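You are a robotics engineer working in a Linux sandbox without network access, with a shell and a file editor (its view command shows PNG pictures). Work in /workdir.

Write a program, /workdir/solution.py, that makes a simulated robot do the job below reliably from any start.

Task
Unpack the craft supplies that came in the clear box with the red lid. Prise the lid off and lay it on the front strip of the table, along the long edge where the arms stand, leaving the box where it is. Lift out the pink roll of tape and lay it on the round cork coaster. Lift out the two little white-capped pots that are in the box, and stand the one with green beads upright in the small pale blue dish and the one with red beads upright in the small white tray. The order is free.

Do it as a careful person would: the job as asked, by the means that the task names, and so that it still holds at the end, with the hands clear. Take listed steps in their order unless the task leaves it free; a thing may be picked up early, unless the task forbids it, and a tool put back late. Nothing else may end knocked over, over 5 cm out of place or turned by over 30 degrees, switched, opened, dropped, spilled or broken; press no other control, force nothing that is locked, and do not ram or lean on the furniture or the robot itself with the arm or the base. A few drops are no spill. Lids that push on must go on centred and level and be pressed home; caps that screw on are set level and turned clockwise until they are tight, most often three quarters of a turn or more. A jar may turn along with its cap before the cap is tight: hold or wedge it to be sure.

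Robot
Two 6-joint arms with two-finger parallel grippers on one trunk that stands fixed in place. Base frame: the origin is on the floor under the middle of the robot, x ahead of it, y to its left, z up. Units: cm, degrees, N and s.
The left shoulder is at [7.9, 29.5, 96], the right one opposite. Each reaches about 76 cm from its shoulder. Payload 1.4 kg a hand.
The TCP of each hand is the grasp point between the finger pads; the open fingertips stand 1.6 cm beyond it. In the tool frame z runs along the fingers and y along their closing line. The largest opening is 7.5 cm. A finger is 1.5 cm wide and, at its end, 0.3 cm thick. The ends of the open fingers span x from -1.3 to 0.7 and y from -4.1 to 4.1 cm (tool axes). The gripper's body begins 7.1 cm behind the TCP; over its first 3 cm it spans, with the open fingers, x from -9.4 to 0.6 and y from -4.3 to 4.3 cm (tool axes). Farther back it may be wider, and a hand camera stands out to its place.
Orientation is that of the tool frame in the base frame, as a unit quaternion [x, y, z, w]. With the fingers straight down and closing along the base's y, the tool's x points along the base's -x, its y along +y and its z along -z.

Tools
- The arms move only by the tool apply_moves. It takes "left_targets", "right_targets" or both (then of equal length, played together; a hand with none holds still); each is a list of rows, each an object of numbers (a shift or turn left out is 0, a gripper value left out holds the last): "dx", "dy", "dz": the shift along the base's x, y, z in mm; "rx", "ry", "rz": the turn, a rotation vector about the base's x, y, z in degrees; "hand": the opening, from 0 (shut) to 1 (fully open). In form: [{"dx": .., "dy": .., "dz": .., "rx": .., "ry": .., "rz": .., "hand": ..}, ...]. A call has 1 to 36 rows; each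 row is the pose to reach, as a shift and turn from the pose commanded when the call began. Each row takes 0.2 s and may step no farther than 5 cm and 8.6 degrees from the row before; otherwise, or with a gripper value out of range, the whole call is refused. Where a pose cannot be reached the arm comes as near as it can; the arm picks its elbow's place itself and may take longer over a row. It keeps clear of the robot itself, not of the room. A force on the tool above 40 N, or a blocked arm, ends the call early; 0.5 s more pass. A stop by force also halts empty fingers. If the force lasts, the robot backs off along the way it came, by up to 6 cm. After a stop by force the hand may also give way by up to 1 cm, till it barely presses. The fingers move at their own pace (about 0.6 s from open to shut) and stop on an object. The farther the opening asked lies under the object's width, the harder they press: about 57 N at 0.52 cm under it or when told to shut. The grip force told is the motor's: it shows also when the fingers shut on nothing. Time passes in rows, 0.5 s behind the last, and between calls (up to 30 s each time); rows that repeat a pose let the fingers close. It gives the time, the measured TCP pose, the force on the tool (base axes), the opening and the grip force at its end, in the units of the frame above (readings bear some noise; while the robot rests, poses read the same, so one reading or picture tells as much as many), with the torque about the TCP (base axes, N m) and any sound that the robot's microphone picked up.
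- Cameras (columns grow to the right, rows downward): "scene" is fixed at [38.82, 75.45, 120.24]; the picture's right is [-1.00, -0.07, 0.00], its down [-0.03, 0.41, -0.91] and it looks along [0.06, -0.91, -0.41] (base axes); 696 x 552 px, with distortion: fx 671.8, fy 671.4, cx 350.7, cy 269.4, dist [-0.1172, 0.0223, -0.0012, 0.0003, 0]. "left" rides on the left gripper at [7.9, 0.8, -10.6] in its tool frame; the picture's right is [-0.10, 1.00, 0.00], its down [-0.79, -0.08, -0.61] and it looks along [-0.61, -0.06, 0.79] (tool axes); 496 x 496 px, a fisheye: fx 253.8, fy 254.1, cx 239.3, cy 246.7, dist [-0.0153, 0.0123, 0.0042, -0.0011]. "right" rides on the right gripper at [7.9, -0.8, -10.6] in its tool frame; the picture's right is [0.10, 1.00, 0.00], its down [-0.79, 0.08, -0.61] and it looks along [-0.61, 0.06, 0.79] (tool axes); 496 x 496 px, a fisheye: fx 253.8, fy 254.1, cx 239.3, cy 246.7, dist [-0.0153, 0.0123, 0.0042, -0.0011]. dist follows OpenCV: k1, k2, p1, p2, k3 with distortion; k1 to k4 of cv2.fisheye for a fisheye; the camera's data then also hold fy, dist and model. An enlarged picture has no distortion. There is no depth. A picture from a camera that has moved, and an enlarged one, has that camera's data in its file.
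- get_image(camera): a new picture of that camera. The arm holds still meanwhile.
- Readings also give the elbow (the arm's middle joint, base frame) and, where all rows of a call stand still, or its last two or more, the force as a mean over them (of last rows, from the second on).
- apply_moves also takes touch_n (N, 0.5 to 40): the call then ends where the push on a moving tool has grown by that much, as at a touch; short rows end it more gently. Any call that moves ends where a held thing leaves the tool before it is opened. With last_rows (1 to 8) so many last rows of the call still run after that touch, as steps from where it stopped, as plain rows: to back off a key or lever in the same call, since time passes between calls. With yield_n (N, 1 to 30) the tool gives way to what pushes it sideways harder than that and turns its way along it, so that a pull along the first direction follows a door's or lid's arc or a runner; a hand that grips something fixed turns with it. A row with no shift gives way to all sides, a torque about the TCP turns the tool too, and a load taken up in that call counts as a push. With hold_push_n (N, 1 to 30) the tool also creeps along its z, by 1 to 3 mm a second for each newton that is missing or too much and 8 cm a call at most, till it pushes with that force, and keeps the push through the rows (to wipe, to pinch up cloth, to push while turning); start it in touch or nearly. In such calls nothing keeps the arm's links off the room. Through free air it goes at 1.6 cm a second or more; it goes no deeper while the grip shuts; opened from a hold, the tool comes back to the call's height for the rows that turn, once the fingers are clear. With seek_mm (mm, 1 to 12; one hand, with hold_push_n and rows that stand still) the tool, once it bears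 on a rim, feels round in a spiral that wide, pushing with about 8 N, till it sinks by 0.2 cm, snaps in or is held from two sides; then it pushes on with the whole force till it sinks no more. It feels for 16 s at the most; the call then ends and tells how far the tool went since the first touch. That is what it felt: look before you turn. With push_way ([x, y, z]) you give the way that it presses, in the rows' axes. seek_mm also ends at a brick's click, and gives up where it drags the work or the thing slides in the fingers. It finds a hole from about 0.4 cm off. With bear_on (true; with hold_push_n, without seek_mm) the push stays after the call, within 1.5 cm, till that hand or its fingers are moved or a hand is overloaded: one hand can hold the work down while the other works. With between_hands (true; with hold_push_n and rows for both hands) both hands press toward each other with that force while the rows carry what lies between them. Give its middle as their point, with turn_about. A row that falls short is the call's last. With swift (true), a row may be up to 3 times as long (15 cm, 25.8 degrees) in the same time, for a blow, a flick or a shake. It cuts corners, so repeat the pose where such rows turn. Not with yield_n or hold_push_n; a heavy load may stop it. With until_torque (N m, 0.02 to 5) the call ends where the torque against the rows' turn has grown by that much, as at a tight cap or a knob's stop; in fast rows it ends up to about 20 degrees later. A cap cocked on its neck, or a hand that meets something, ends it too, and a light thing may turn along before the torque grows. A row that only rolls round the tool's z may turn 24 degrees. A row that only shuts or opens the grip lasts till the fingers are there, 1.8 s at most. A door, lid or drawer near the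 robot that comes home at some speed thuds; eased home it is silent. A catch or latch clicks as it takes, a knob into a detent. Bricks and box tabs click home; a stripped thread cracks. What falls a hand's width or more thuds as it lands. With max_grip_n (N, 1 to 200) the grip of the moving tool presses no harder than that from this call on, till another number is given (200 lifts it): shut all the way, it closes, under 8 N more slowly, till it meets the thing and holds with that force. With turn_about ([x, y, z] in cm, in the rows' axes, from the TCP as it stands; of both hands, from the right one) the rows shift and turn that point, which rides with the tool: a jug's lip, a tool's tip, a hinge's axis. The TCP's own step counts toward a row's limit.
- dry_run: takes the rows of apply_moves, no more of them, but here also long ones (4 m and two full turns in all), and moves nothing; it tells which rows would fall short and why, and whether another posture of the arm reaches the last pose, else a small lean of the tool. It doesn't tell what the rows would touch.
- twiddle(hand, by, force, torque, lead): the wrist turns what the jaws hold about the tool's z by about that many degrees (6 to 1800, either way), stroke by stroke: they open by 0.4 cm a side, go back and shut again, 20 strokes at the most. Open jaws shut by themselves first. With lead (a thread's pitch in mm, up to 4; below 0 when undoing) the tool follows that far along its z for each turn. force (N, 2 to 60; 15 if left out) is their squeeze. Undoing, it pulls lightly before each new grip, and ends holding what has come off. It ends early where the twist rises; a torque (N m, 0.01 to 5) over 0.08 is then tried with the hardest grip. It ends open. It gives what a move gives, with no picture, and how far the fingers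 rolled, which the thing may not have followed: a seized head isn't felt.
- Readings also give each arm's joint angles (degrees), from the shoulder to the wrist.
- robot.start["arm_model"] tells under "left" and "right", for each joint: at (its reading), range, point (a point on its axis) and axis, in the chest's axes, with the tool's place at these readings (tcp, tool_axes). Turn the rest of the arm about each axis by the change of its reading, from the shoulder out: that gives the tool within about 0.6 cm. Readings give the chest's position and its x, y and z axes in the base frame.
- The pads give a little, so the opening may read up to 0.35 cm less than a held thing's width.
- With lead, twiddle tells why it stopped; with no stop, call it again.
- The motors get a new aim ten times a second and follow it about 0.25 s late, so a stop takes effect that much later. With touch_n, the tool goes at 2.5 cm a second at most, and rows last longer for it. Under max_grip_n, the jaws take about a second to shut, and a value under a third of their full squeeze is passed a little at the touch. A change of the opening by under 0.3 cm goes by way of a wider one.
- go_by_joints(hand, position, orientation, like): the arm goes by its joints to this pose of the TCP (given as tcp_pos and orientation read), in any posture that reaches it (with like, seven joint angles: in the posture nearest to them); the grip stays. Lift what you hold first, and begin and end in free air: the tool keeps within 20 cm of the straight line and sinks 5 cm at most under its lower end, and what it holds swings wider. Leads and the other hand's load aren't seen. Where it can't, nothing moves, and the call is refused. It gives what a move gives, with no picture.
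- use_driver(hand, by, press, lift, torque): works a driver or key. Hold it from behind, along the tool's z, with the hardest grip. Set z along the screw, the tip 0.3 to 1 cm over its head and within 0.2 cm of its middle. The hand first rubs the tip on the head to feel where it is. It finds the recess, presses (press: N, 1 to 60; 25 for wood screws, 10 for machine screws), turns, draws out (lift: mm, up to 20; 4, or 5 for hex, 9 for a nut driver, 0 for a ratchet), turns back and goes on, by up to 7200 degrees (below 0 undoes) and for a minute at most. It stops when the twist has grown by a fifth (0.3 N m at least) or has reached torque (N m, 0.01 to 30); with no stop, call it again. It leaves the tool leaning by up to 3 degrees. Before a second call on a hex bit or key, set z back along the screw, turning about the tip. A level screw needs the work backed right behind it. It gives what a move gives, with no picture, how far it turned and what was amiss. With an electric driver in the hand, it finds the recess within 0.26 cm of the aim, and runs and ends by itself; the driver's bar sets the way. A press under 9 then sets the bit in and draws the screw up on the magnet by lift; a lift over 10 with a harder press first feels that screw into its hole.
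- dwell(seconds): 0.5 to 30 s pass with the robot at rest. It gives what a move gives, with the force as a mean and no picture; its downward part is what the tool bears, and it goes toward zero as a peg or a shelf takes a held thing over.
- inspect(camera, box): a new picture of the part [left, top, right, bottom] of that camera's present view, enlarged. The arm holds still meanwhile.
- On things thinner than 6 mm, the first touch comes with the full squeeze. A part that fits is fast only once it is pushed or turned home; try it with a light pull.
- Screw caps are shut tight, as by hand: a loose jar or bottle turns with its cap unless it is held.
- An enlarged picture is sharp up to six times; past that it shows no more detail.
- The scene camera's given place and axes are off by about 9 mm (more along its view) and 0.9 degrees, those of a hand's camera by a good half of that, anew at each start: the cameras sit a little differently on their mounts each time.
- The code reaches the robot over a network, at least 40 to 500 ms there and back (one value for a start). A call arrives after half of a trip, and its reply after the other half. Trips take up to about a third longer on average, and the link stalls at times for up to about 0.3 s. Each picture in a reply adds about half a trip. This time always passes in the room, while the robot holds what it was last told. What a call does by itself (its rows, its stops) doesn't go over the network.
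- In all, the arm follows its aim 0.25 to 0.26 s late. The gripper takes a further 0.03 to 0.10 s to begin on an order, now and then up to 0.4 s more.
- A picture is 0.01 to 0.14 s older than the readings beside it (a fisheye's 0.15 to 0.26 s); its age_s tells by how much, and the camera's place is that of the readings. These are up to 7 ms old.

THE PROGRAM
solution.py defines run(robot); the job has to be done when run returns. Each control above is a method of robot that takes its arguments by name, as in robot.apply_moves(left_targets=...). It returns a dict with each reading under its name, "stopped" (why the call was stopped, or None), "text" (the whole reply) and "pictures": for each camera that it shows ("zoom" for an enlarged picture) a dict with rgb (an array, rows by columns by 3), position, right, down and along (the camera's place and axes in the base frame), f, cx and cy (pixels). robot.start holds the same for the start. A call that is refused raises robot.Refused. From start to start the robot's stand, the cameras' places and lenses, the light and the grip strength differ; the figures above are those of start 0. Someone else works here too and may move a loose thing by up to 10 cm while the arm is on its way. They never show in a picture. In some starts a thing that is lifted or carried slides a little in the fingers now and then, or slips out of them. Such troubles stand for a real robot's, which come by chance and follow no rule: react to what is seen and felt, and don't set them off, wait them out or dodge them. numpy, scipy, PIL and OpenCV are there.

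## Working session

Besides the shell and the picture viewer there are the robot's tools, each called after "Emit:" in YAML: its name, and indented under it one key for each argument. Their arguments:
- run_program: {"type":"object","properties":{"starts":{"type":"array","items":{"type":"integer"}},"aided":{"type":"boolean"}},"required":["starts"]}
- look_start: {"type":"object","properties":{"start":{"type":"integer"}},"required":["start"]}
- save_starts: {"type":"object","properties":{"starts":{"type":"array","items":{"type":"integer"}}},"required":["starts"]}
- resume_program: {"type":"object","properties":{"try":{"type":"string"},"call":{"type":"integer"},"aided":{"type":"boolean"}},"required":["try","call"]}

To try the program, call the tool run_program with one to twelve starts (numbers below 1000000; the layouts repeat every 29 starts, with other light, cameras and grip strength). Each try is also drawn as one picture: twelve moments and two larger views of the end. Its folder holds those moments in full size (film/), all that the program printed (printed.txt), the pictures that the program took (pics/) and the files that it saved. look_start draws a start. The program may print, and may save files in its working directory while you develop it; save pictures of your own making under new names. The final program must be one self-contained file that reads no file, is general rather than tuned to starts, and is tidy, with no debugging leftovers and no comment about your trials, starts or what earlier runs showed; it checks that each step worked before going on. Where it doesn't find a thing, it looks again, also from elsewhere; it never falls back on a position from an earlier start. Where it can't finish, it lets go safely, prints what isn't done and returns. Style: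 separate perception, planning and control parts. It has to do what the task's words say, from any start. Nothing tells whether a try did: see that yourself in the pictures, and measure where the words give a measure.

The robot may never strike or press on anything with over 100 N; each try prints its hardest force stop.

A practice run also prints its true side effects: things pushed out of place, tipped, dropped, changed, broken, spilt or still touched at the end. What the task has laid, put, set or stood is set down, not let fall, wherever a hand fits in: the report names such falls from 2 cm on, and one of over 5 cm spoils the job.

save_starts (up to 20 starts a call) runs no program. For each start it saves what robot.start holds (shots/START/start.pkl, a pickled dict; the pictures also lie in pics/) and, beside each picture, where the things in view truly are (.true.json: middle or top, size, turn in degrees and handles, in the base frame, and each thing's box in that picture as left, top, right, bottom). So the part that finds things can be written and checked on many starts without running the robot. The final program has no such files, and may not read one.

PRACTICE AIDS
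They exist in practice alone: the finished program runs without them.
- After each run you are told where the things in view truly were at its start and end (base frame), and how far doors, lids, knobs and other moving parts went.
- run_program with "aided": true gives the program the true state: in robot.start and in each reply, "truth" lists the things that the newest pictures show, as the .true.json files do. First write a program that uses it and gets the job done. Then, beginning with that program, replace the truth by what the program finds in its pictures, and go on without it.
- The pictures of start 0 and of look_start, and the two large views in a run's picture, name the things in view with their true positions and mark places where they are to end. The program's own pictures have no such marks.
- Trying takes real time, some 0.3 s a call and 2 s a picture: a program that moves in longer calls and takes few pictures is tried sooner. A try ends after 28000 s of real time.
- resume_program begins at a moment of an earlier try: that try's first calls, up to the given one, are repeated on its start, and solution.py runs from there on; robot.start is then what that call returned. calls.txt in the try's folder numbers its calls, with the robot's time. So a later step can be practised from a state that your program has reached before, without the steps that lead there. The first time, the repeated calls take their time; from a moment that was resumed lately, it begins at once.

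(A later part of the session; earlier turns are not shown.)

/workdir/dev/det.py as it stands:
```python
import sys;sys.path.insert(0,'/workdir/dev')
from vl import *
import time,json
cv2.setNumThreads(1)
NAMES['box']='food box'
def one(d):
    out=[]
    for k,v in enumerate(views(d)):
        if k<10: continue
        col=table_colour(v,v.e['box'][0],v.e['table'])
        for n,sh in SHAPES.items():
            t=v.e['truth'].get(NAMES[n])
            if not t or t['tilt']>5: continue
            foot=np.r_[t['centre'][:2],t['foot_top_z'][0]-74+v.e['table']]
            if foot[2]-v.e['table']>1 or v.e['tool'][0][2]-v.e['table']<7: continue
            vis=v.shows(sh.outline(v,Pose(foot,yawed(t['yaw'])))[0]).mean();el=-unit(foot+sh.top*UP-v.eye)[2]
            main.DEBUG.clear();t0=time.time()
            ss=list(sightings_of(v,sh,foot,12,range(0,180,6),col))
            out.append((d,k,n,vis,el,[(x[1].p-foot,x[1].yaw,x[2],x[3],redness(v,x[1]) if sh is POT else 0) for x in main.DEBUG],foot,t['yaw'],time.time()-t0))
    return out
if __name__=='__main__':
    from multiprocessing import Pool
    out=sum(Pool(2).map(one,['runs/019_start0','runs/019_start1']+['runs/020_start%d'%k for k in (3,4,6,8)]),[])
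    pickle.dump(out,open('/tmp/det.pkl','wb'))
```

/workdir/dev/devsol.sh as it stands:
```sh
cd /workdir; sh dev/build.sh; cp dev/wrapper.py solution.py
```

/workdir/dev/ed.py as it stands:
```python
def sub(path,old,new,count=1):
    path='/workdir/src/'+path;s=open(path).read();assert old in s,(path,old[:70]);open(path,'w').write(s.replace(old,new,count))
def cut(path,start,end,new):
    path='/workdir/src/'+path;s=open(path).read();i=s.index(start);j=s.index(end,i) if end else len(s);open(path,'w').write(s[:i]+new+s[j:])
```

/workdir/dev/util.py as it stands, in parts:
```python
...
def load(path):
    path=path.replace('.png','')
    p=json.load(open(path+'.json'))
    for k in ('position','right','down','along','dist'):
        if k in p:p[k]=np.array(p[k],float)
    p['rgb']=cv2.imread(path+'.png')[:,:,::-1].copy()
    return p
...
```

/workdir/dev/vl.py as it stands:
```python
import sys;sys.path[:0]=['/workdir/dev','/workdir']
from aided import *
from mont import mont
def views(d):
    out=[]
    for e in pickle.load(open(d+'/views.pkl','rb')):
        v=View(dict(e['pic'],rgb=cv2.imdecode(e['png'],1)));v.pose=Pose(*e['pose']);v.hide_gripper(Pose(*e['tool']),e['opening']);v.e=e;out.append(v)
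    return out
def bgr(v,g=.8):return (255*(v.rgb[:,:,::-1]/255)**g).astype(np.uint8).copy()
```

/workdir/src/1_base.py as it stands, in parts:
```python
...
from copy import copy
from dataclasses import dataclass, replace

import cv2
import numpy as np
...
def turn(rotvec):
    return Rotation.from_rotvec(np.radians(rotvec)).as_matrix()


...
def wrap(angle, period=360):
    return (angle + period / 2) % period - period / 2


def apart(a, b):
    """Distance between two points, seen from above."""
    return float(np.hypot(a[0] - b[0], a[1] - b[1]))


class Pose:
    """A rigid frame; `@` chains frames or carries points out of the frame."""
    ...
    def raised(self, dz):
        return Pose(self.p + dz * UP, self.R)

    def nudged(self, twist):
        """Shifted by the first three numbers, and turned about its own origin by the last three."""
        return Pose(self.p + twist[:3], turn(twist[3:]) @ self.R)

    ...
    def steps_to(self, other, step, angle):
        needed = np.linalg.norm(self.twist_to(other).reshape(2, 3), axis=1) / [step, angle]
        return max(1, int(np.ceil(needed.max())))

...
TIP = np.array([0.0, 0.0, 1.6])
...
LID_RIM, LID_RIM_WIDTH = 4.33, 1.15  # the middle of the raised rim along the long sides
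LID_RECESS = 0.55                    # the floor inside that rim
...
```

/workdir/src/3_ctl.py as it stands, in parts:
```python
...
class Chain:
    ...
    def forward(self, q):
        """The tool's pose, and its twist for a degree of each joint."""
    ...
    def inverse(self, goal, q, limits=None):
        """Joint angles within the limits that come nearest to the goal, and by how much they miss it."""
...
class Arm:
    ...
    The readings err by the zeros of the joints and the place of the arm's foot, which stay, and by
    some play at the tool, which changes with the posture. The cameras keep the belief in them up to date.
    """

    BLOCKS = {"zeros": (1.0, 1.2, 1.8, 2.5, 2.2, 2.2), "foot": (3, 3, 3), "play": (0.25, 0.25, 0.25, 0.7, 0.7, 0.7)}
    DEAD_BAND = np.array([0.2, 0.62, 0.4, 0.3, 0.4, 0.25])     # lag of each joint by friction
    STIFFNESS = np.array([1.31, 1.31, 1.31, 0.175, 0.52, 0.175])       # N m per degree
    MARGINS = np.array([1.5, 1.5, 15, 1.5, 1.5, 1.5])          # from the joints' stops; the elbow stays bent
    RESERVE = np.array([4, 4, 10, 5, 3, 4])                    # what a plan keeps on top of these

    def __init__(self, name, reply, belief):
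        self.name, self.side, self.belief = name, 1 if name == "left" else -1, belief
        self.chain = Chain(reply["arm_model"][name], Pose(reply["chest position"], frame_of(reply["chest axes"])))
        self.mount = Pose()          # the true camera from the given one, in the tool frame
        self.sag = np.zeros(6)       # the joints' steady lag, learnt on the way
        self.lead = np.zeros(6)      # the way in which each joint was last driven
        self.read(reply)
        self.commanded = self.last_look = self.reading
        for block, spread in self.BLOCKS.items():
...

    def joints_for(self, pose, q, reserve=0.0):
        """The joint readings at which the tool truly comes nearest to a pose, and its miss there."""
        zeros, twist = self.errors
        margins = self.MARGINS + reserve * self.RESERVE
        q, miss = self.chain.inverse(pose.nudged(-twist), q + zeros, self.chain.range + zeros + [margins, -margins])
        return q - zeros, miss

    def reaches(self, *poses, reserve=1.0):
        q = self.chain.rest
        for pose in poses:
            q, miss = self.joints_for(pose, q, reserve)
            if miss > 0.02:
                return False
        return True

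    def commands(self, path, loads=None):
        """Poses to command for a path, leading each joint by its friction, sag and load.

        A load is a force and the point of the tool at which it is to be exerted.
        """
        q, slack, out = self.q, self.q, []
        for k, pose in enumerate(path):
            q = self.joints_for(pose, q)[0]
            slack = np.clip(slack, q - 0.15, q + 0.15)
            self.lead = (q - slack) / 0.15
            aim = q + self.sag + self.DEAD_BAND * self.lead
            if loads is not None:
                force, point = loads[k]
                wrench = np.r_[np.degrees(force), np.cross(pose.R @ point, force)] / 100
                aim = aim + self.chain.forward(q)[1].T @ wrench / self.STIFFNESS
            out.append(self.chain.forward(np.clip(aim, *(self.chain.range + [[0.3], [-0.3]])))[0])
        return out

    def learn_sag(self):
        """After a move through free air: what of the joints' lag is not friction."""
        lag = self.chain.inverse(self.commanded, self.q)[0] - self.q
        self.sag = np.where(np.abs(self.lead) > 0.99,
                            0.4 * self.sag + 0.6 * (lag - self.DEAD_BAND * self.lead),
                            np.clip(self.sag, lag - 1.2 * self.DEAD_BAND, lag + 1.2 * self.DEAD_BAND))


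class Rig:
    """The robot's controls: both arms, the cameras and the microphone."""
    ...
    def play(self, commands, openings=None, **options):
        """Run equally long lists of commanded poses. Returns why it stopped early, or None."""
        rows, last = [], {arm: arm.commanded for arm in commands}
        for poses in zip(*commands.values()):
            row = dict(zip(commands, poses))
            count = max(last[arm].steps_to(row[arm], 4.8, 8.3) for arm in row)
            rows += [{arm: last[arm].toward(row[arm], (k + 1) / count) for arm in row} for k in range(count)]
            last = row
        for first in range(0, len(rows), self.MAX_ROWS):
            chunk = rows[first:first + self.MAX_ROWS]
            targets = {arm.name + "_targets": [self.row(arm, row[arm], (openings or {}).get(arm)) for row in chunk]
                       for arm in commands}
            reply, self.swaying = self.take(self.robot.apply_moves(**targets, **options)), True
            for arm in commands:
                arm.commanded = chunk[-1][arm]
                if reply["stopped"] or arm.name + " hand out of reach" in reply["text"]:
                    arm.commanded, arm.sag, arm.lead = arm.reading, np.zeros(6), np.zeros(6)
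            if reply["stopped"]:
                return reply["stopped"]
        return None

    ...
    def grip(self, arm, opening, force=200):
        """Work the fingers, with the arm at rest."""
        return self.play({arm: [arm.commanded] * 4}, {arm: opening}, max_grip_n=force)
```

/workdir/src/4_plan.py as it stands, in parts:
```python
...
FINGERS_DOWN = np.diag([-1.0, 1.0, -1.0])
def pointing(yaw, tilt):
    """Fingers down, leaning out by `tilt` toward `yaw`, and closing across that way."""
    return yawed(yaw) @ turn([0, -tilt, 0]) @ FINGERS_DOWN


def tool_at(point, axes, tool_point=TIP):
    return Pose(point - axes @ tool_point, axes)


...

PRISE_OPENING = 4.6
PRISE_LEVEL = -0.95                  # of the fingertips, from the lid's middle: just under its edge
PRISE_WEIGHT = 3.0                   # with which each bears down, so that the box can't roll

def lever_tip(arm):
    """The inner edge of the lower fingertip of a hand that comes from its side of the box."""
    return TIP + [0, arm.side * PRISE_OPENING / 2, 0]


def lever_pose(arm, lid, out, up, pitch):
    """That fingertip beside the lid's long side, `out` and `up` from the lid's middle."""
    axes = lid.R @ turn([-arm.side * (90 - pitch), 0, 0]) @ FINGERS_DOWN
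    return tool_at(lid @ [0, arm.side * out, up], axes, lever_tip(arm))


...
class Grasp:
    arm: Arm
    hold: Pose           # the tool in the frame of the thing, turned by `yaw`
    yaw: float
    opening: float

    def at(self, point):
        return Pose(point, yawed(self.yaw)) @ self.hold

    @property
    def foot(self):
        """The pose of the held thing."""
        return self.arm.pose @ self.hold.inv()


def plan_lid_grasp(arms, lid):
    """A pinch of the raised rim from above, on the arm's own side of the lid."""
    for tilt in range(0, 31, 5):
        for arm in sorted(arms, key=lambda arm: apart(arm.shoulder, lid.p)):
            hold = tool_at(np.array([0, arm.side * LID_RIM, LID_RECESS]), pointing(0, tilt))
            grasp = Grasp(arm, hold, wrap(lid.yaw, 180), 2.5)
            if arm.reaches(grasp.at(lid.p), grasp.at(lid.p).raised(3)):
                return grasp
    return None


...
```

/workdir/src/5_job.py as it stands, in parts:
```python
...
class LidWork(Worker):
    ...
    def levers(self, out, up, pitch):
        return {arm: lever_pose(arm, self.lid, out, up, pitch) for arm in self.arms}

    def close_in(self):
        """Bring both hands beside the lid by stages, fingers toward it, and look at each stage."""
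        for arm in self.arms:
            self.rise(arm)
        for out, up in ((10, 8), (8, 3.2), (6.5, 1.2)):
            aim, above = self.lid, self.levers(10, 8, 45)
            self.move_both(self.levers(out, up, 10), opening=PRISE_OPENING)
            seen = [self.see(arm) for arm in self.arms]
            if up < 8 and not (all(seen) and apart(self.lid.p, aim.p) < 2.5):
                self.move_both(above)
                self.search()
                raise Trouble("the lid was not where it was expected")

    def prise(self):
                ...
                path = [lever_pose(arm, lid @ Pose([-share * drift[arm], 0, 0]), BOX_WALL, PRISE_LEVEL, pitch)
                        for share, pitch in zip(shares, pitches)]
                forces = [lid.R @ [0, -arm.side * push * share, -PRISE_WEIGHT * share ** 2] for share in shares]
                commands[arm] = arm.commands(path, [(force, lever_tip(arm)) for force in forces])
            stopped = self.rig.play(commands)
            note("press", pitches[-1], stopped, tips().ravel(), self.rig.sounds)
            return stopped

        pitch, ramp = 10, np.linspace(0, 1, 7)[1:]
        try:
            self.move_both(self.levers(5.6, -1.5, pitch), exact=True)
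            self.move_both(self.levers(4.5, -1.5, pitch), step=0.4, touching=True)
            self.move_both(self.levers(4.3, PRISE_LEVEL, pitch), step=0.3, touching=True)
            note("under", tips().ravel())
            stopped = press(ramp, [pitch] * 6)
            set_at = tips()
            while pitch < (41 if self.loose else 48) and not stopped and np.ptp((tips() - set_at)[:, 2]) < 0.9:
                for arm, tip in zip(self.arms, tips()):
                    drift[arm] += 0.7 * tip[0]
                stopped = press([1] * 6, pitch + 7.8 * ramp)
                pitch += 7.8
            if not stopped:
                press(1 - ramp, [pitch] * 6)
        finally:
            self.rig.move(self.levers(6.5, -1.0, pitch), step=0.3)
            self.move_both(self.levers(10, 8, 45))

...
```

```bash
cd /workdir && cat > /tmp/e.py <<'E'
import sys;sys.path.insert(0,'/workdir/dev')
from ed import *
sub('3_ctl.py','''    RESERVE = np.array([4, 4, 10, 5, 3, 4])                    # what a plan keeps on top of these
''','''    RESERVE = np.array([4, 4, 10, 5, 3, 4])                    # what a plan keeps on top of these
    CATCH_UP = 0.8                   # degrees a row by which a joint's reading may drift from its true angle
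''')
sub('3_ctl.py','''    @property
    def pose(self):
        zeros, twist = self.errors
        return self.chain.forward(self.q + zeros)[0].nudged(twist)
''','''    def pose_at(self, q):
        zeros, twist = self.errors
        return self.chain.forward(q + zeros)[0].nudged(twist)

    @property
    def pose(self):
        return self.pose_at(self.q)
''')
cut('3_ctl.py','    def joints_for(','    def learn_sag','''    def joints_for(self, pose, q, reserve=0.0):
        """The joint readings at which the tool truly comes nearest to a pose, and its miss there.
        Both the true joints and the readings have to stay within their limits."""
        zeros, twist = self.errors
        limits = self.chain.range + np.outer([1, -1], self.MARGINS + reserve * self.RESERVE)
        true, short = self.chain.inverse(pose, q, limits)
        q, miss = self.chain.inverse(self.chain.forward(true)[0].nudged(-twist), q + zeros, limits + zeros)
        return q - zeros, short + miss

    def reaches(self, *poses, reserve=1.0):
        q = self.chain.rest
        for pose in poses:
            q, miss = self.joints_for(pose, q, reserve)
            if miss > 0.02:
                return False
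        return True

    def commands(self, path, loads=None):
        """For each pose of a path, the pose to command and the least number of rows to get there.

        Each joint is led by its friction, sag and load; a load is a force and the point of the tool
        at which it is to be exerted. Near a straight elbow or a flat wrist the true joints part quickly
        from the readings, and the tool strays unless the arm goes slowly.
        """
        q, slack, out = self.q, self.q, []
        true = self.chain.inverse(self.pose, q)[0]
        for k, pose in enumerate(path):
            offset, q = true - q, self.joints_for(pose, q)[0]
            true = self.chain.inverse(self.pose_at(q), true)[0]
            slack = np.clip(slack, q - 0.15, q + 0.15)
            self.lead = (q - slack) / 0.15
            aim = q + self.sag + self.DEAD_BAND * self.lead
            if loads is not None:
                force, point = loads[k]
                wrench = np.r_[np.degrees(force), np.cross(pose.R @ point, force)] / 100
                aim = aim + self.chain.forward(true)[1].T @ wrench / self.STIFFNESS
            command = self.chain.forward(np.clip(aim, *(self.chain.range + [[0.3], [-0.3]])))[0]
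            out.append((command, int(np.ceil(np.abs(true - q - offset).max() / self.CATCH_UP))))
        return out

''')
sub('3_ctl.py','''        """Run equally long lists of commanded poses. Returns why it stopped early, or None."""
        rows, last = [], {arm: arm.commanded for arm in commands}
        for poses in zip(*commands.values()):
            row = dict(zip(commands, poses))
            count = max(last[arm].steps_to(row[arm], 4.8, 8.3) for arm in row)
''','''        """Run equally long lists of commands. Returns why it stopped early, or None."""
        rows, last = [], {arm: arm.commanded for arm in commands}
        for step in zip(*commands.values()):
            poses, least = zip(*step)
            row = dict(zip(commands, poses))
            count = max(*least, *(last[arm].steps_to(row[arm], 4.8, 8.3) for arm in row))
''')
sub('3_ctl.py','[arm.commanded] * 4','[(arm.commanded, 4)]')
sub('4_plan.py','''PRISE_OPENING = 4.6
''','''PRISE_OPENING = 4.6
PRISE_SKEW = 18                      # the hands point this far ahead; square to the wall, the wrists would be flat
''')
sub('4_plan.py','''    """The inner edge of the lower fingertip of a hand that comes from its side of the box."""
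    return TIP + [0, arm.side * PRISE_OPENING / 2, 0]''','''    """The leading inner corner of the lower fingertip of a hand that comes from its side of the box."""
    return TIP + [0.55, arm.side * PRISE_OPENING / 2, 0]''')
sub('4_plan.py','''turn([-arm.side * (90 - pitch), 0, 0]) @ FINGERS_DOWN''','''turn([-arm.side * (90 - pitch), 0, 0]) @ pointing(0, PRISE_SKEW)''')
sub('4_plan.py','''    for tilt in range(0, 31, 5):
        for arm in sorted(arms, key=lambda arm: apart(arm.shoulder, lid.p)):
            hold = tool_at(np.array([0, arm.side * LID_RIM, LID_RECESS]), pointing(0, tilt))
            grasp = Grasp(arm, hold, wrap(lid.yaw, 180), 2.5)
            if arm.reaches(grasp.at(lid.p), grasp.at(lid.p).raised(3)):
                return grasp''','''    for reserve, tilt in product((2.0, 1.0), range(0, 31, 5)):
        for arm in sorted(arms, key=lambda arm: apart(arm.shoulder, lid.p)):
            hold = tool_at(np.array([0, arm.side * LID_RIM, LID_RECESS]), pointing(0, tilt))
            grasp = Grasp(arm, hold, wrap(lid.yaw, 180), 2.5)
            if arm.reaches(grasp.at(lid.p), grasp.at(lid.p).raised(5), reserve=reserve):
                return grasp''')
sub('1_base.py','''from dataclasses import dataclass, replace
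''','''from dataclasses import dataclass, replace
from itertools import product
''')
E
python /tmp/e.py; sh dev/devsol.sh; cat > /tmp/a.py <<'E'
import sys;sys.path.insert(0,'/workdir/dev')
from det import *
S=pickle.load(open('shots/0/start.pkl','rb'))
class R:start=S
rig=Rig(R)
for sk in (0,12,18,25):
  main.PRISE_SKEW=sk
  for b in ((46,7),(36,-3)):
    lid=Pose([*b,79.9])
    for arm in rig.arms:
        print(sk,b,arm.name[0],*[ '%s%s'%(q.round(0).astype(int),'!'*int(m>.02)) for q,m in (arm.joints_for(lever_pose(arm,lid,*a),arm.chain.rest) for a in ((10,8,10),(4.15,-1,10),(4.15,-1,49)))])
E
python /tmp/a.py
```

```text
0 (46, 7) l [ -6  62  63  85  12 -30] [ 2 61 85 24 10  9] [11 50 81 40 50 14]
0 (46, 7) r [ 12  46  98 -13  15  50] [ 19  63  93 -37  21  63] [27 57 68 33 54 34]
0 (36, -3) l [  9  30 126 -17  13  42] [ 18  52 124 -57  20  62] [ 28  36 108  14  55  35]
0 (36, -3) r [ -1  35 112  39  10  -5] [  9  48 125 -33  13  41] [ 20  33 113  18  52  26]
12 (46, 7) l [ -7  39 105   9  11  25] [  1  55 112 -39  16  52] [ 11  39 101  15  54  24]
12 (46, 7) r [ 12  41 114 -42  26  67] [ 20  60 106 -58  33  73] [28 47 89 11 62 41]
12 (36, -3) l [  9  27 142 -53  23  64] [ 19  53 135 -79  33  72] [ 30  29 122  -5  63  43]
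12 (36, -3) r [ -2  24 138 -27  14  44] [  9  51 138 -72  23  64] [ 21  25 128  -3  59  35]
18 (46, 7) l [ -8  36 117 -21  14  46] [  1  54 118 -56  21  62] [ 12  35 110   4  57  28]
18 (46, 7) r [ 13  39 120 -51  32  71] [ 21  59 111 -66  40  75] [30 43 97  1 67 45]
18 (36, -3) l [  9  27 147 -64  29  69] [ 20  53 139 -86  39  75] [ 32  26 128 -14  69  47]
18 (36, -3) r [ -2  23 146 -48  18  57] [  9  52 142 -85  29  69] [ 23  22 134 -12  63  39]
25 (46, 7) l [ -8  34 127 -43  20  60] [  1  55 125 -70  28  68] [ 13  31 119  -9  61  33]
25 (46, 7) r [ 14  37 126 -59  40  75] [ 22  58 117 -73  48  78] [ 31  40 105  -9  73  48]
25 (36, -3) l [ 11  26 153 -74  37  74] [ 22  50 143 -86  47  74]! [ 34  24 135 -23  75  50]
25 (36, -3) r [ -2  23 153 -65  25  66] [ 10  50 147 -86  36  69]! [ 25  19 141 -23  69  43]
```

```bash
cd /workdir && cat > /tmp/a.py <<'E'
import sys;sys.path.insert(0,'/workdir/dev')
from det import *
S=pickle.load(open('shots/0/start.pkl','rb'))
class R:start=S
rig=Rig(R)
for sk,p in ((10,13),(12,15),(8,15)):
  main.PRISE_SKEW=sk
  for b in ((46,7),(36,-3),(36,2)):
    lid=Pose([*b,79.9])
    for arm in rig.arms:
        print(sk,p,b,arm.name[0],*[ '%s%s'%(q.round(0).astype(int)[2:],'!'*int(m>.02)) for q,m in (arm.joints_for(lever_pose(arm,lid,*a),arm.chain.rest) for a in ((10,8,30),(8,3.2,22),(6.5,1.2,p+3),(5.6,-1.5,p),(4.15,-1,p),(4.15,-1,30)))])
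E
python /tmp/a.py
```

```text
10 13 (46, 7) l [95 35 31 11] [101  15  23  18] [105  -2  18  28] [106 -16  16  35] [108 -22  17  41] [104   5  33  25]
10 13 (46, 7) r [100   7  39  41] [106 -18  34  50] [107 -36  32  60] [105 -48  31  65] [104 -48  32  67] [ 99 -13  44  49]
10 13 (36, -3) l [129  -1  38  38] [135 -31  33  48] [136 -53  30  58] [134 -67  30  64] [133 -68  32  66] [130 -30  44  49]
10 13 (36, -3) r [127  14  33  23] [134 -14  26  32] [136 -37  22  43] [136 -54  21  51] [136 -58  23  55] [133 -22  38  38]
10 13 (36, 2) l [127  11  34  26] [134 -18  27  36] [137 -41  24  47] [136 -57  22  54] [136 -61  24  58] [133 -24  39  40]
10 13 (36, 2) r [129   1  37  36] [135 -29  32  46] [136 -51  29  57] [135 -66  28  63] [134 -67  30  65] [131 -29  43  47]
12 15 (46, 7) l [98 30 31 14] [105   9  24  22] [108  -6  21  30] [109 -19  19  37] [110 -24  20  42] [107  -1  34  28]
12 15 (46, 7) r [103   3  41  43] [108 -22  36  52] [108 -35  35  59] [107 -46  34  64] [106 -46  36  65] [101 -17  46  50]
12 15 (36, -3) l [131  -5  40  40] [137 -35  35  51] [138 -52  34  58] [136 -66  33  63] [135 -66  35  65] [132 -34  46  51]
12 15 (36, -3) r [129  10  34  25] [136 -19  27  36] [138 -38  25  44] [138 -54  24  51] [138 -57  26  55] [135 -26  39  40]
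12 15 (36, 2) l [130   7  34  28] [137 -23  28  39] [139 -41  27  47] [138 -57  26  54] [138 -60  28  57] [135 -28  41  42]
12 15 (36, 2) r [131  -3  38  38] [137 -33  33  49] [138 -50  32  56] [136 -65  31  62] [136 -65  34  64] [133 -33  45  49]
8 15 (46, 7) l [91 41 30  8] [97 22 23 14] [100   9  19  21] [102  -3  17  27] [104 -10  18  33] [100  10  33  23]
8 15 (46, 7) r [97 11 38 39] [103 -14  33  48] [104 -28  31  55] [103 -39  30  61] [102 -40  32  62] [96 -9 43 47]
8 15 (36, -3) l [126   3  37  36] [133 -27  31  46] [133 -43  30  54] [132 -58  29  59] [132 -59  31  62] [128 -27  43  47]
8 15 (36, -3) r [124  18  32  20] [131  -8  25  29] [133 -26  23  37] [133 -42  21  44] [134 -46  23  49] [130 -17  37  36]
8 15 (36, 2) l [125  15  33  23] [132 -12  26  32] [134 -30  24  41] [134 -46  22  48] [134 -50  24  52] [130 -20  38  38]
8 15 (36, 2) r [126   5  36  34] [133 -24  30  44] [134 -41  29  52] [133 -56  28  57] [132 -58  30  60] [128 -26  42  46]
```

```bash
cd /workdir && cat > /tmp/e.py <<'E'
import sys;sys.path.insert(0,'/workdir/dev')
from ed import *
sub('4_plan.py','PRISE_SKEW = 18 ','PRISE_SKEW = 10 ')
sub('4_plan.py','PRISE_LEVEL = -0.95 ','PRISE_LEVEL = -1.0  ')
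sub('5_job.py','for out, up in ((10, 8), (8, 3.2), (6.5, 1.2)):','for out, up, pitch in ((10, 8, 28), (8, 3.2, 21), (6.5, 1.2, 16)):')
sub('5_job.py','self.levers(out, up, 10)','self.levers(out, up, pitch)')
sub('5_job.py','pitch, ramp = 10,','pitch, ramp = 14,')
sub('5_job.py','(41 if self.loose else 48)','(41 if self.loose else 55)')
sub('5_job.py','pitch + 7.8 * ramp','pitch + 7 * ramp')
sub('5_job.py','pitch += 7.8','pitch += 7')
E
python /tmp/e.py; sh dev/devsol.sh; cat > dev/brief.sh <<'E'
cd /workdir; for d in runs/$1_start*; do echo == $d; grep -E "${2:-press|under|PRINT|TRUE|MOVE|TXT|implaus|/[0-9]+ .*fix}" $d/notes.txt | grep -v 'inf/' | cut -c1-${3:-170}; done
E
```

```text
(no output)
```

Emit:
run_program:
  starts: [101,105,106,107]
  aided: true

```text
start 101: the program ran to its end; ended at 1048 s after 472 calls; force stops 1, the hardest at 40 N; side effects: drill pot green tipped; kit box was pushed out of place; wax dish was pushed out of place; drill pot green was dropped, not set down; picture: runs/032_start101/film.png
truly, at the start (base frame, cm): food box middle [46.0, 2.0, 77.0], turned 0.0 degrees; roll of washi tape middle [41.5, 2.0, 75.1], turned -90.0 degrees; round cork coaster middle [58.0, -10.0, 74.2], turned -90.0 degrees; pot of green drills middle [46.2, 2.0, 76.6], turned -90.0 degrees; small glazed dish middle [60.2, 2.2, 74.8], turned -90.0 degrees; pot of red drills middle [50.8, 2.0, 76.6], turned -90.0 degrees; white drill tray middle [62.0, 13.5, 74.5], turned -96.0 degrees; lid middle [46.0, 2.0, 79.9], turned 0.0 degrees; pink drill pen middle [57.0, 12.5, 74.6], turned -87.0 degrees; multi-placer of the pink drill pen middle [57.3, 6.5, 74.4], turned -87.0 degrees; lid of the clear wax pot middle [59.8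, 24.0, 75.4], turned -90.0 degrees; piece of pink wax middle [59.8, 24.0, 74.8], turned -40.0 degrees; clear wax pot middle [59.8, 24.0, 74.7], turned -90.0 degrees; blue drill pen middle [58.5, -30.0, 74.6], turned -102.0 degrees; lid of the clear wax pot middle [61.5, 28.5, 75.4], turned -90.0 degrees; piece of pink wax middle [61.5, 28.5, 74.8], turned -65.0 degrees
truly, at the end (base frame, cm): food box middle [39.8, 0.6, 77.0], turned 7.0 degrees; roll of washi tape middle [57.5, -9.7, 75.2], turned -149.0 degrees; round cork coaster middle [58.0, -10.0, 74.2], turned -90.0 degrees; pot of green drills middle [43.4, 18.7, 76.3], turned -103.0 degrees; small glazed dish middle [53.9, 3.4, 74.8], turned -86.0 degrees; pot of red drills middle [62.3, 13.6, 76.5], turned -105.0 degrees; white drill tray middle [62.0, 13.5, 74.5], turned -96.0 degrees; lid middle [36.2, 20.4, 75.3], turned -90.0 degrees; lid of the pot of green drills middle [41.7, 18.4, 77.5], turned -103.0 degrees; blue drill pen middle [58.5, -30.0, 74.6], turned -102.0 degrees; lid of the clear wax pot middle [59.8, 24.0, 75.4], turned -90.0 degrees; piece of pink wax middle [59.8, 24.0, 74.8], turned -40.0 degrees; clear wax pot middle [59.8, 24.0, 74.7], turned -90.0 degrees; lid of the clear wax pot middle [61.5, 28.5, 75.4], turned -90.0 degrees; green drill tray middle [60.0, -42.0, 74.5], turned -82.0 degrees; piece of pink wax middle [61.5, 28.5, 74.8], turned -65.0 degrees
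truly, parts that move: upper arm of the tweezers turns from 0 (shut) to 3 (open) degrees: -0 at the start, -0 to -0 on the way, -0 at the end
A step failed: the lid has not come loose
A step failed: stopped in row 5 (left hand): the arm was blocked; the commanded pose is now the measured one
A step failed: not seen: green, red, tape
A step failed: not seen: green, red, tape
A step failed: not seen: red
A step failed: not seen: green
A step failed: not seen: green
A step failed: not seen: green
A step failed: not seen: green
A step failed: not seen: green
A step failed: not seen: green
Not done: pot of green beads at the dish

start 105: the program ran to its end; ended at 68 s after 36 calls; force stops 0; side effects: drill pot red tipped; drill pot green tipped; picture: runs/032_start105/film.png
truly, at the start (base frame, cm): food box middle [46.0, 7.0, 77.0], turned 0.0 degrees; roll of washi tape middle [41.5, 7.0, 75.1], turned -90.0 degrees; round cork coaster middle [58.0, -5.0, 74.2], turned -90.0 degrees; pot of green drills middle [46.2, 7.0, 76.6], turned -90.0 degrees; small glazed dish middle [60.2, 7.2, 74.8], turned -90.0 degrees; pot of red drills middle [50.8, 7.0, 76.6], turned -90.0 degrees; white drill tray middle [62.0, 18.5, 74.5], turned -96.0 degrees; lid middle [46.0, 7.0, 79.9], turned 0.0 degrees; pink drill pen middle [57.0, 17.5, 74.6], turned -87.0 degrees; lid of the clear wax pot middle [59.8, 29.0, 75.4], turned -90.0 degrees; piece of pink wax middle [59.8, 29.0, 74.8], turned -40.0 degrees; clear wax pot middle [59.8, 29.0, 74.7], turned -90.0 degrees; lid of the clear wax pot middle [61.5, 33.5, 75.4], turned -90.0 degrees; piece of pink wax middle [61.5, 33.5, 74.8], turned -65.0 degrees; clear wax pot middle [61.5, 33.5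, 74.7], turned -90.0 degrees; cream drawstring pouch middle [64.8, 42.8, 75.3]
truly, at the end (base frame, cm): food box middle [44.1, 1.9, 77.0], turned -44.0 degrees; roll of washi tape middle [40.3, 4.8, 75.1], turned -133.0 degrees; round cork coaster middle [58.0, -5.0, 74.2], turned -90.0 degrees; pot of green drills middle [47.2, 1.0, 75.8], turned -140.0 degrees; small glazed dish middle [60.2, 7.2, 74.8], turned -90.0 degrees; pot of red drills middle [44.2, -0.2, 75.8], turned 51.0 degrees; white drill tray middle [62.0, 18.5, 74.5], turned -96.0 degrees; lid middle [47.4, -7.9, 77.8], turned 12.0 degrees; multi-placer of the blue drill pen middle [57.2, -30.9, 74.4], turned -102.0 degrees; red flat-backed gem middle [58.7, -34.3, 74.4], turned -90.0 degrees; blue flat-backed gem middle [59.1, -37.0, 74.4], turned -90.0 degrees; blue drill pen middle [58.5, -25.0, 74.6], turned -102.0 degrees; lid of the pot of red drills middle [42.7, 1.2, 75.9], turned 51.0 degrees; yellow flat-backed gem middle [59.4, -39.7, 74.4], turned -90.0 degrees; green drill tray middle [60.0, -37.0, 74.5], turned -82.0 degrees; green flat-backed gem middle [60.6, -34.6, 74.4], turned -90.0 degrees
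A step failed: the arm fell short of its aim
A step failed: the arm fell short of its aim
A step failed: the arm fell short of its aim
A step failed: the arm fell short of its aim
A step failed: the arm fell short of its aim
A step failed: the arm fell short of its aim
A step failed: the arm fell short of its aim
A step failed: the arm fell short of its aim
Not done: lid on the front strip, pot of red beads at the tray, pot of green beads at the dish, roll of tape at the coaster

start 106: the program ran to its end; ended at 278 s after 167 calls; force stops 0; side effects: none; picture: runs/032_start106/film.png
truly, at the start (base frame, cm): food box middle [36.0, -3.0, 77.0], turned 0.0 degrees; roll of washi tape middle [31.5, -3.0, 75.1], turned -90.0 degrees; round cork coaster middle [48.0, -15.0, 74.2], turned -90.0 degrees; pot of green drills middle [36.2, -3.0, 76.6], turned -90.0 degrees; small glazed dish middle [50.2, -2.8, 74.8], turned -90.0 degrees; pot of red drills middle [40.8, -3.0, 76.6], turned -90.0 degrees; white drill tray middle [52.0, 8.5, 74.5], turned -96.0 degrees; lid middle [36.0, -3.0, 79.9], turned 0.0 degrees; pink drill pen middle [47.0, 7.5, 74.6], turned -87.0 degrees; multi-placer of the pink drill pen middle [47.3, 1.5, 74.4], turned -87.0 degrees; lid of the clear wax pot middle [49.8, 19.0, 75.4], turned -90.0 degrees; piece of pink wax middle [49.8, 19.0, 74.8], turned -40.0 degrees; clear wax pot middle [49.8, 19.0, 74.7], turned -90.0 degrees; lid of the clear wax pot middle [51.5, 23.5, 75.4], turned -90.0 degrees; piece of pink wax middle [51.5, 23.5, 74.8], turned -65.0 degrees; clear wax pot middle [51.5, 23.5, 74.7], turned -90.0 degrees
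truly, at the end (base frame, cm): food box middle [36.2, -3.0, 77.0], turned 6.0 degrees; roll of washi tape middle [48.0, -15.2, 75.2], turned -160.0 degrees; round cork coaster middle [48.2, -15.2, 74.2], turned -90.0 degrees; pot of green drills middle [50.5, -2.7, 76.6], turned -116.0 degrees; small glazed dish middle [50.2, -2.8, 74.8], turned -90.0 degrees; pot of red drills middle [52.0, 8.6, 76.5], turned -100.0 degrees; white drill tray middle [52.0, 8.5, 74.5], turned -96.0 degrees; lid middle [27.0, -22.3, 75.3], turned 90.0 degrees; blue drill pen middle [48.5, -35.0, 74.6], turned -102.0 degrees; multi-placer of the blue drill pen middle [47.2, -40.9, 74.4], turned -102.0 degrees; lid of the clear wax pot middle [51.5, 23.5, 75.4], turned -90.0 degrees; lid of the clear wax pot middle [49.8, 19.0, 75.4], turned -90.0 degrees; piece of pink wax middle [51.5, 23.5, 74.8], turned -65.0 degrees; clear wax pot middle [51.5, 23.5, 74.7], turned -90.0 degrees; piece of pink wax middle [49.8, 19.0, 74.8], turned -40.0 degrees; clear wax pot middle [49.8, 19.0, 74.7], turned -90.0 degrees
truly, parts that move: upper arm of the tweezers turns from 0 (shut) to 3 (open) degrees: -0 at the start, -0 to -0 on the way, -0 at the end
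All is done.

start 107: the program ran to its end; ended at 420 s after 250 calls; force stops 0; side effects: none; picture: runs/032_start107/film.png
truly, at the start (base frame, cm): food box middle [46.0, 2.0, 77.0], turned 0.0 degrees; roll of washi tape middle [41.5, 2.0, 75.1], turned -90.0 degrees; round cork coaster middle [58.0, -10.0, 74.2], turned -90.0 degrees; pot of green drills middle [46.2, 2.0, 76.6], turned -90.0 degrees; small glazed dish middle [60.2, 2.2, 74.8], turned -90.0 degrees; pot of red drills middle [50.8, 2.0, 76.6], turned -90.0 degrees; white drill tray middle [62.0, 13.5, 74.5], turned -96.0 degrees; lid middle [46.0, 2.0, 79.9], turned 0.0 degrees; multi-placer of the pink drill pen middle [57.3, 6.5, 74.4], turned -87.0 degrees; pink drill pen middle [57.0, 12.5, 74.6], turned -87.0 degrees; blue drill pen middle [58.5, -30.0, 74.6], turned -102.0 degrees; lid of the clear wax pot middle [59.8, 24.0, 75.4], turned -90.0 degrees; piece of pink wax middle [59.8, 24.0, 74.8], turned -40.0 degrees; clear wax pot middle [59.8, 24.0, 74.7], turned -90.0 degrees; lid of the clear wax pot middle [61.5, 28.5, 75.4], turned -90.0 degrees; piece of pink wax middle [61.5, 28.5, 74.8], turned -65.0 degrees
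truly, at the end (base frame, cm): food box middle [45.8, 1.4, 77.0], turned 8.0 degrees; roll of washi tape middle [57.9, -10.0, 75.2], turned -177.0 degrees; round cork coaster middle [58.2, -10.0, 74.2], turned -90.0 degrees; pot of green drills middle [60.6, 2.2, 76.6], turned -105.0 degrees; small glazed dish middle [60.2, 2.2, 74.8], turned -90.0 degrees; pot of red drills middle [62.3, 13.4, 76.5], turned -105.0 degrees; white drill tray middle [62.1, 13.5, 74.5], turned -96.0 degrees; lid middle [36.4, 20.8, 75.3], turned -89.0 degrees; multi-placer of the blue drill pen middle [57.2, -35.9, 74.4], turned -102.0 degrees; blue drill pen middle [58.5, -30.0, 74.6], turned -102.0 degrees; blue flat-backed gem middle [59.1, -42.0, 74.4], turned -90.0 degrees; lid of the clear wax pot middle [59.8, 24.0, 75.4], turned -90.0 degrees; piece of pink wax middle [59.8, 24.0, 74.8], turned -40.0 degrees; clear wax pot middle [59.8, 24.0, 74.7], turned -90.0 degrees; lid of the clear wax pot middle [61.5, 28.5, 75.4], turned -90.0 degrees; green drill tray middle [60.0, -42.0, 74.5], turned -82.0 degrees
truly, parts that move: upper arm of the tweezers turns from 0 (shut) to 3 (open) degrees: -0 at the start, -0 to -0 on the way, -0 at the end
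A step failed: the lid has not come loose
A step failed: the lid has not come loose
A step failed: the lid has not come loose
All is done.
```

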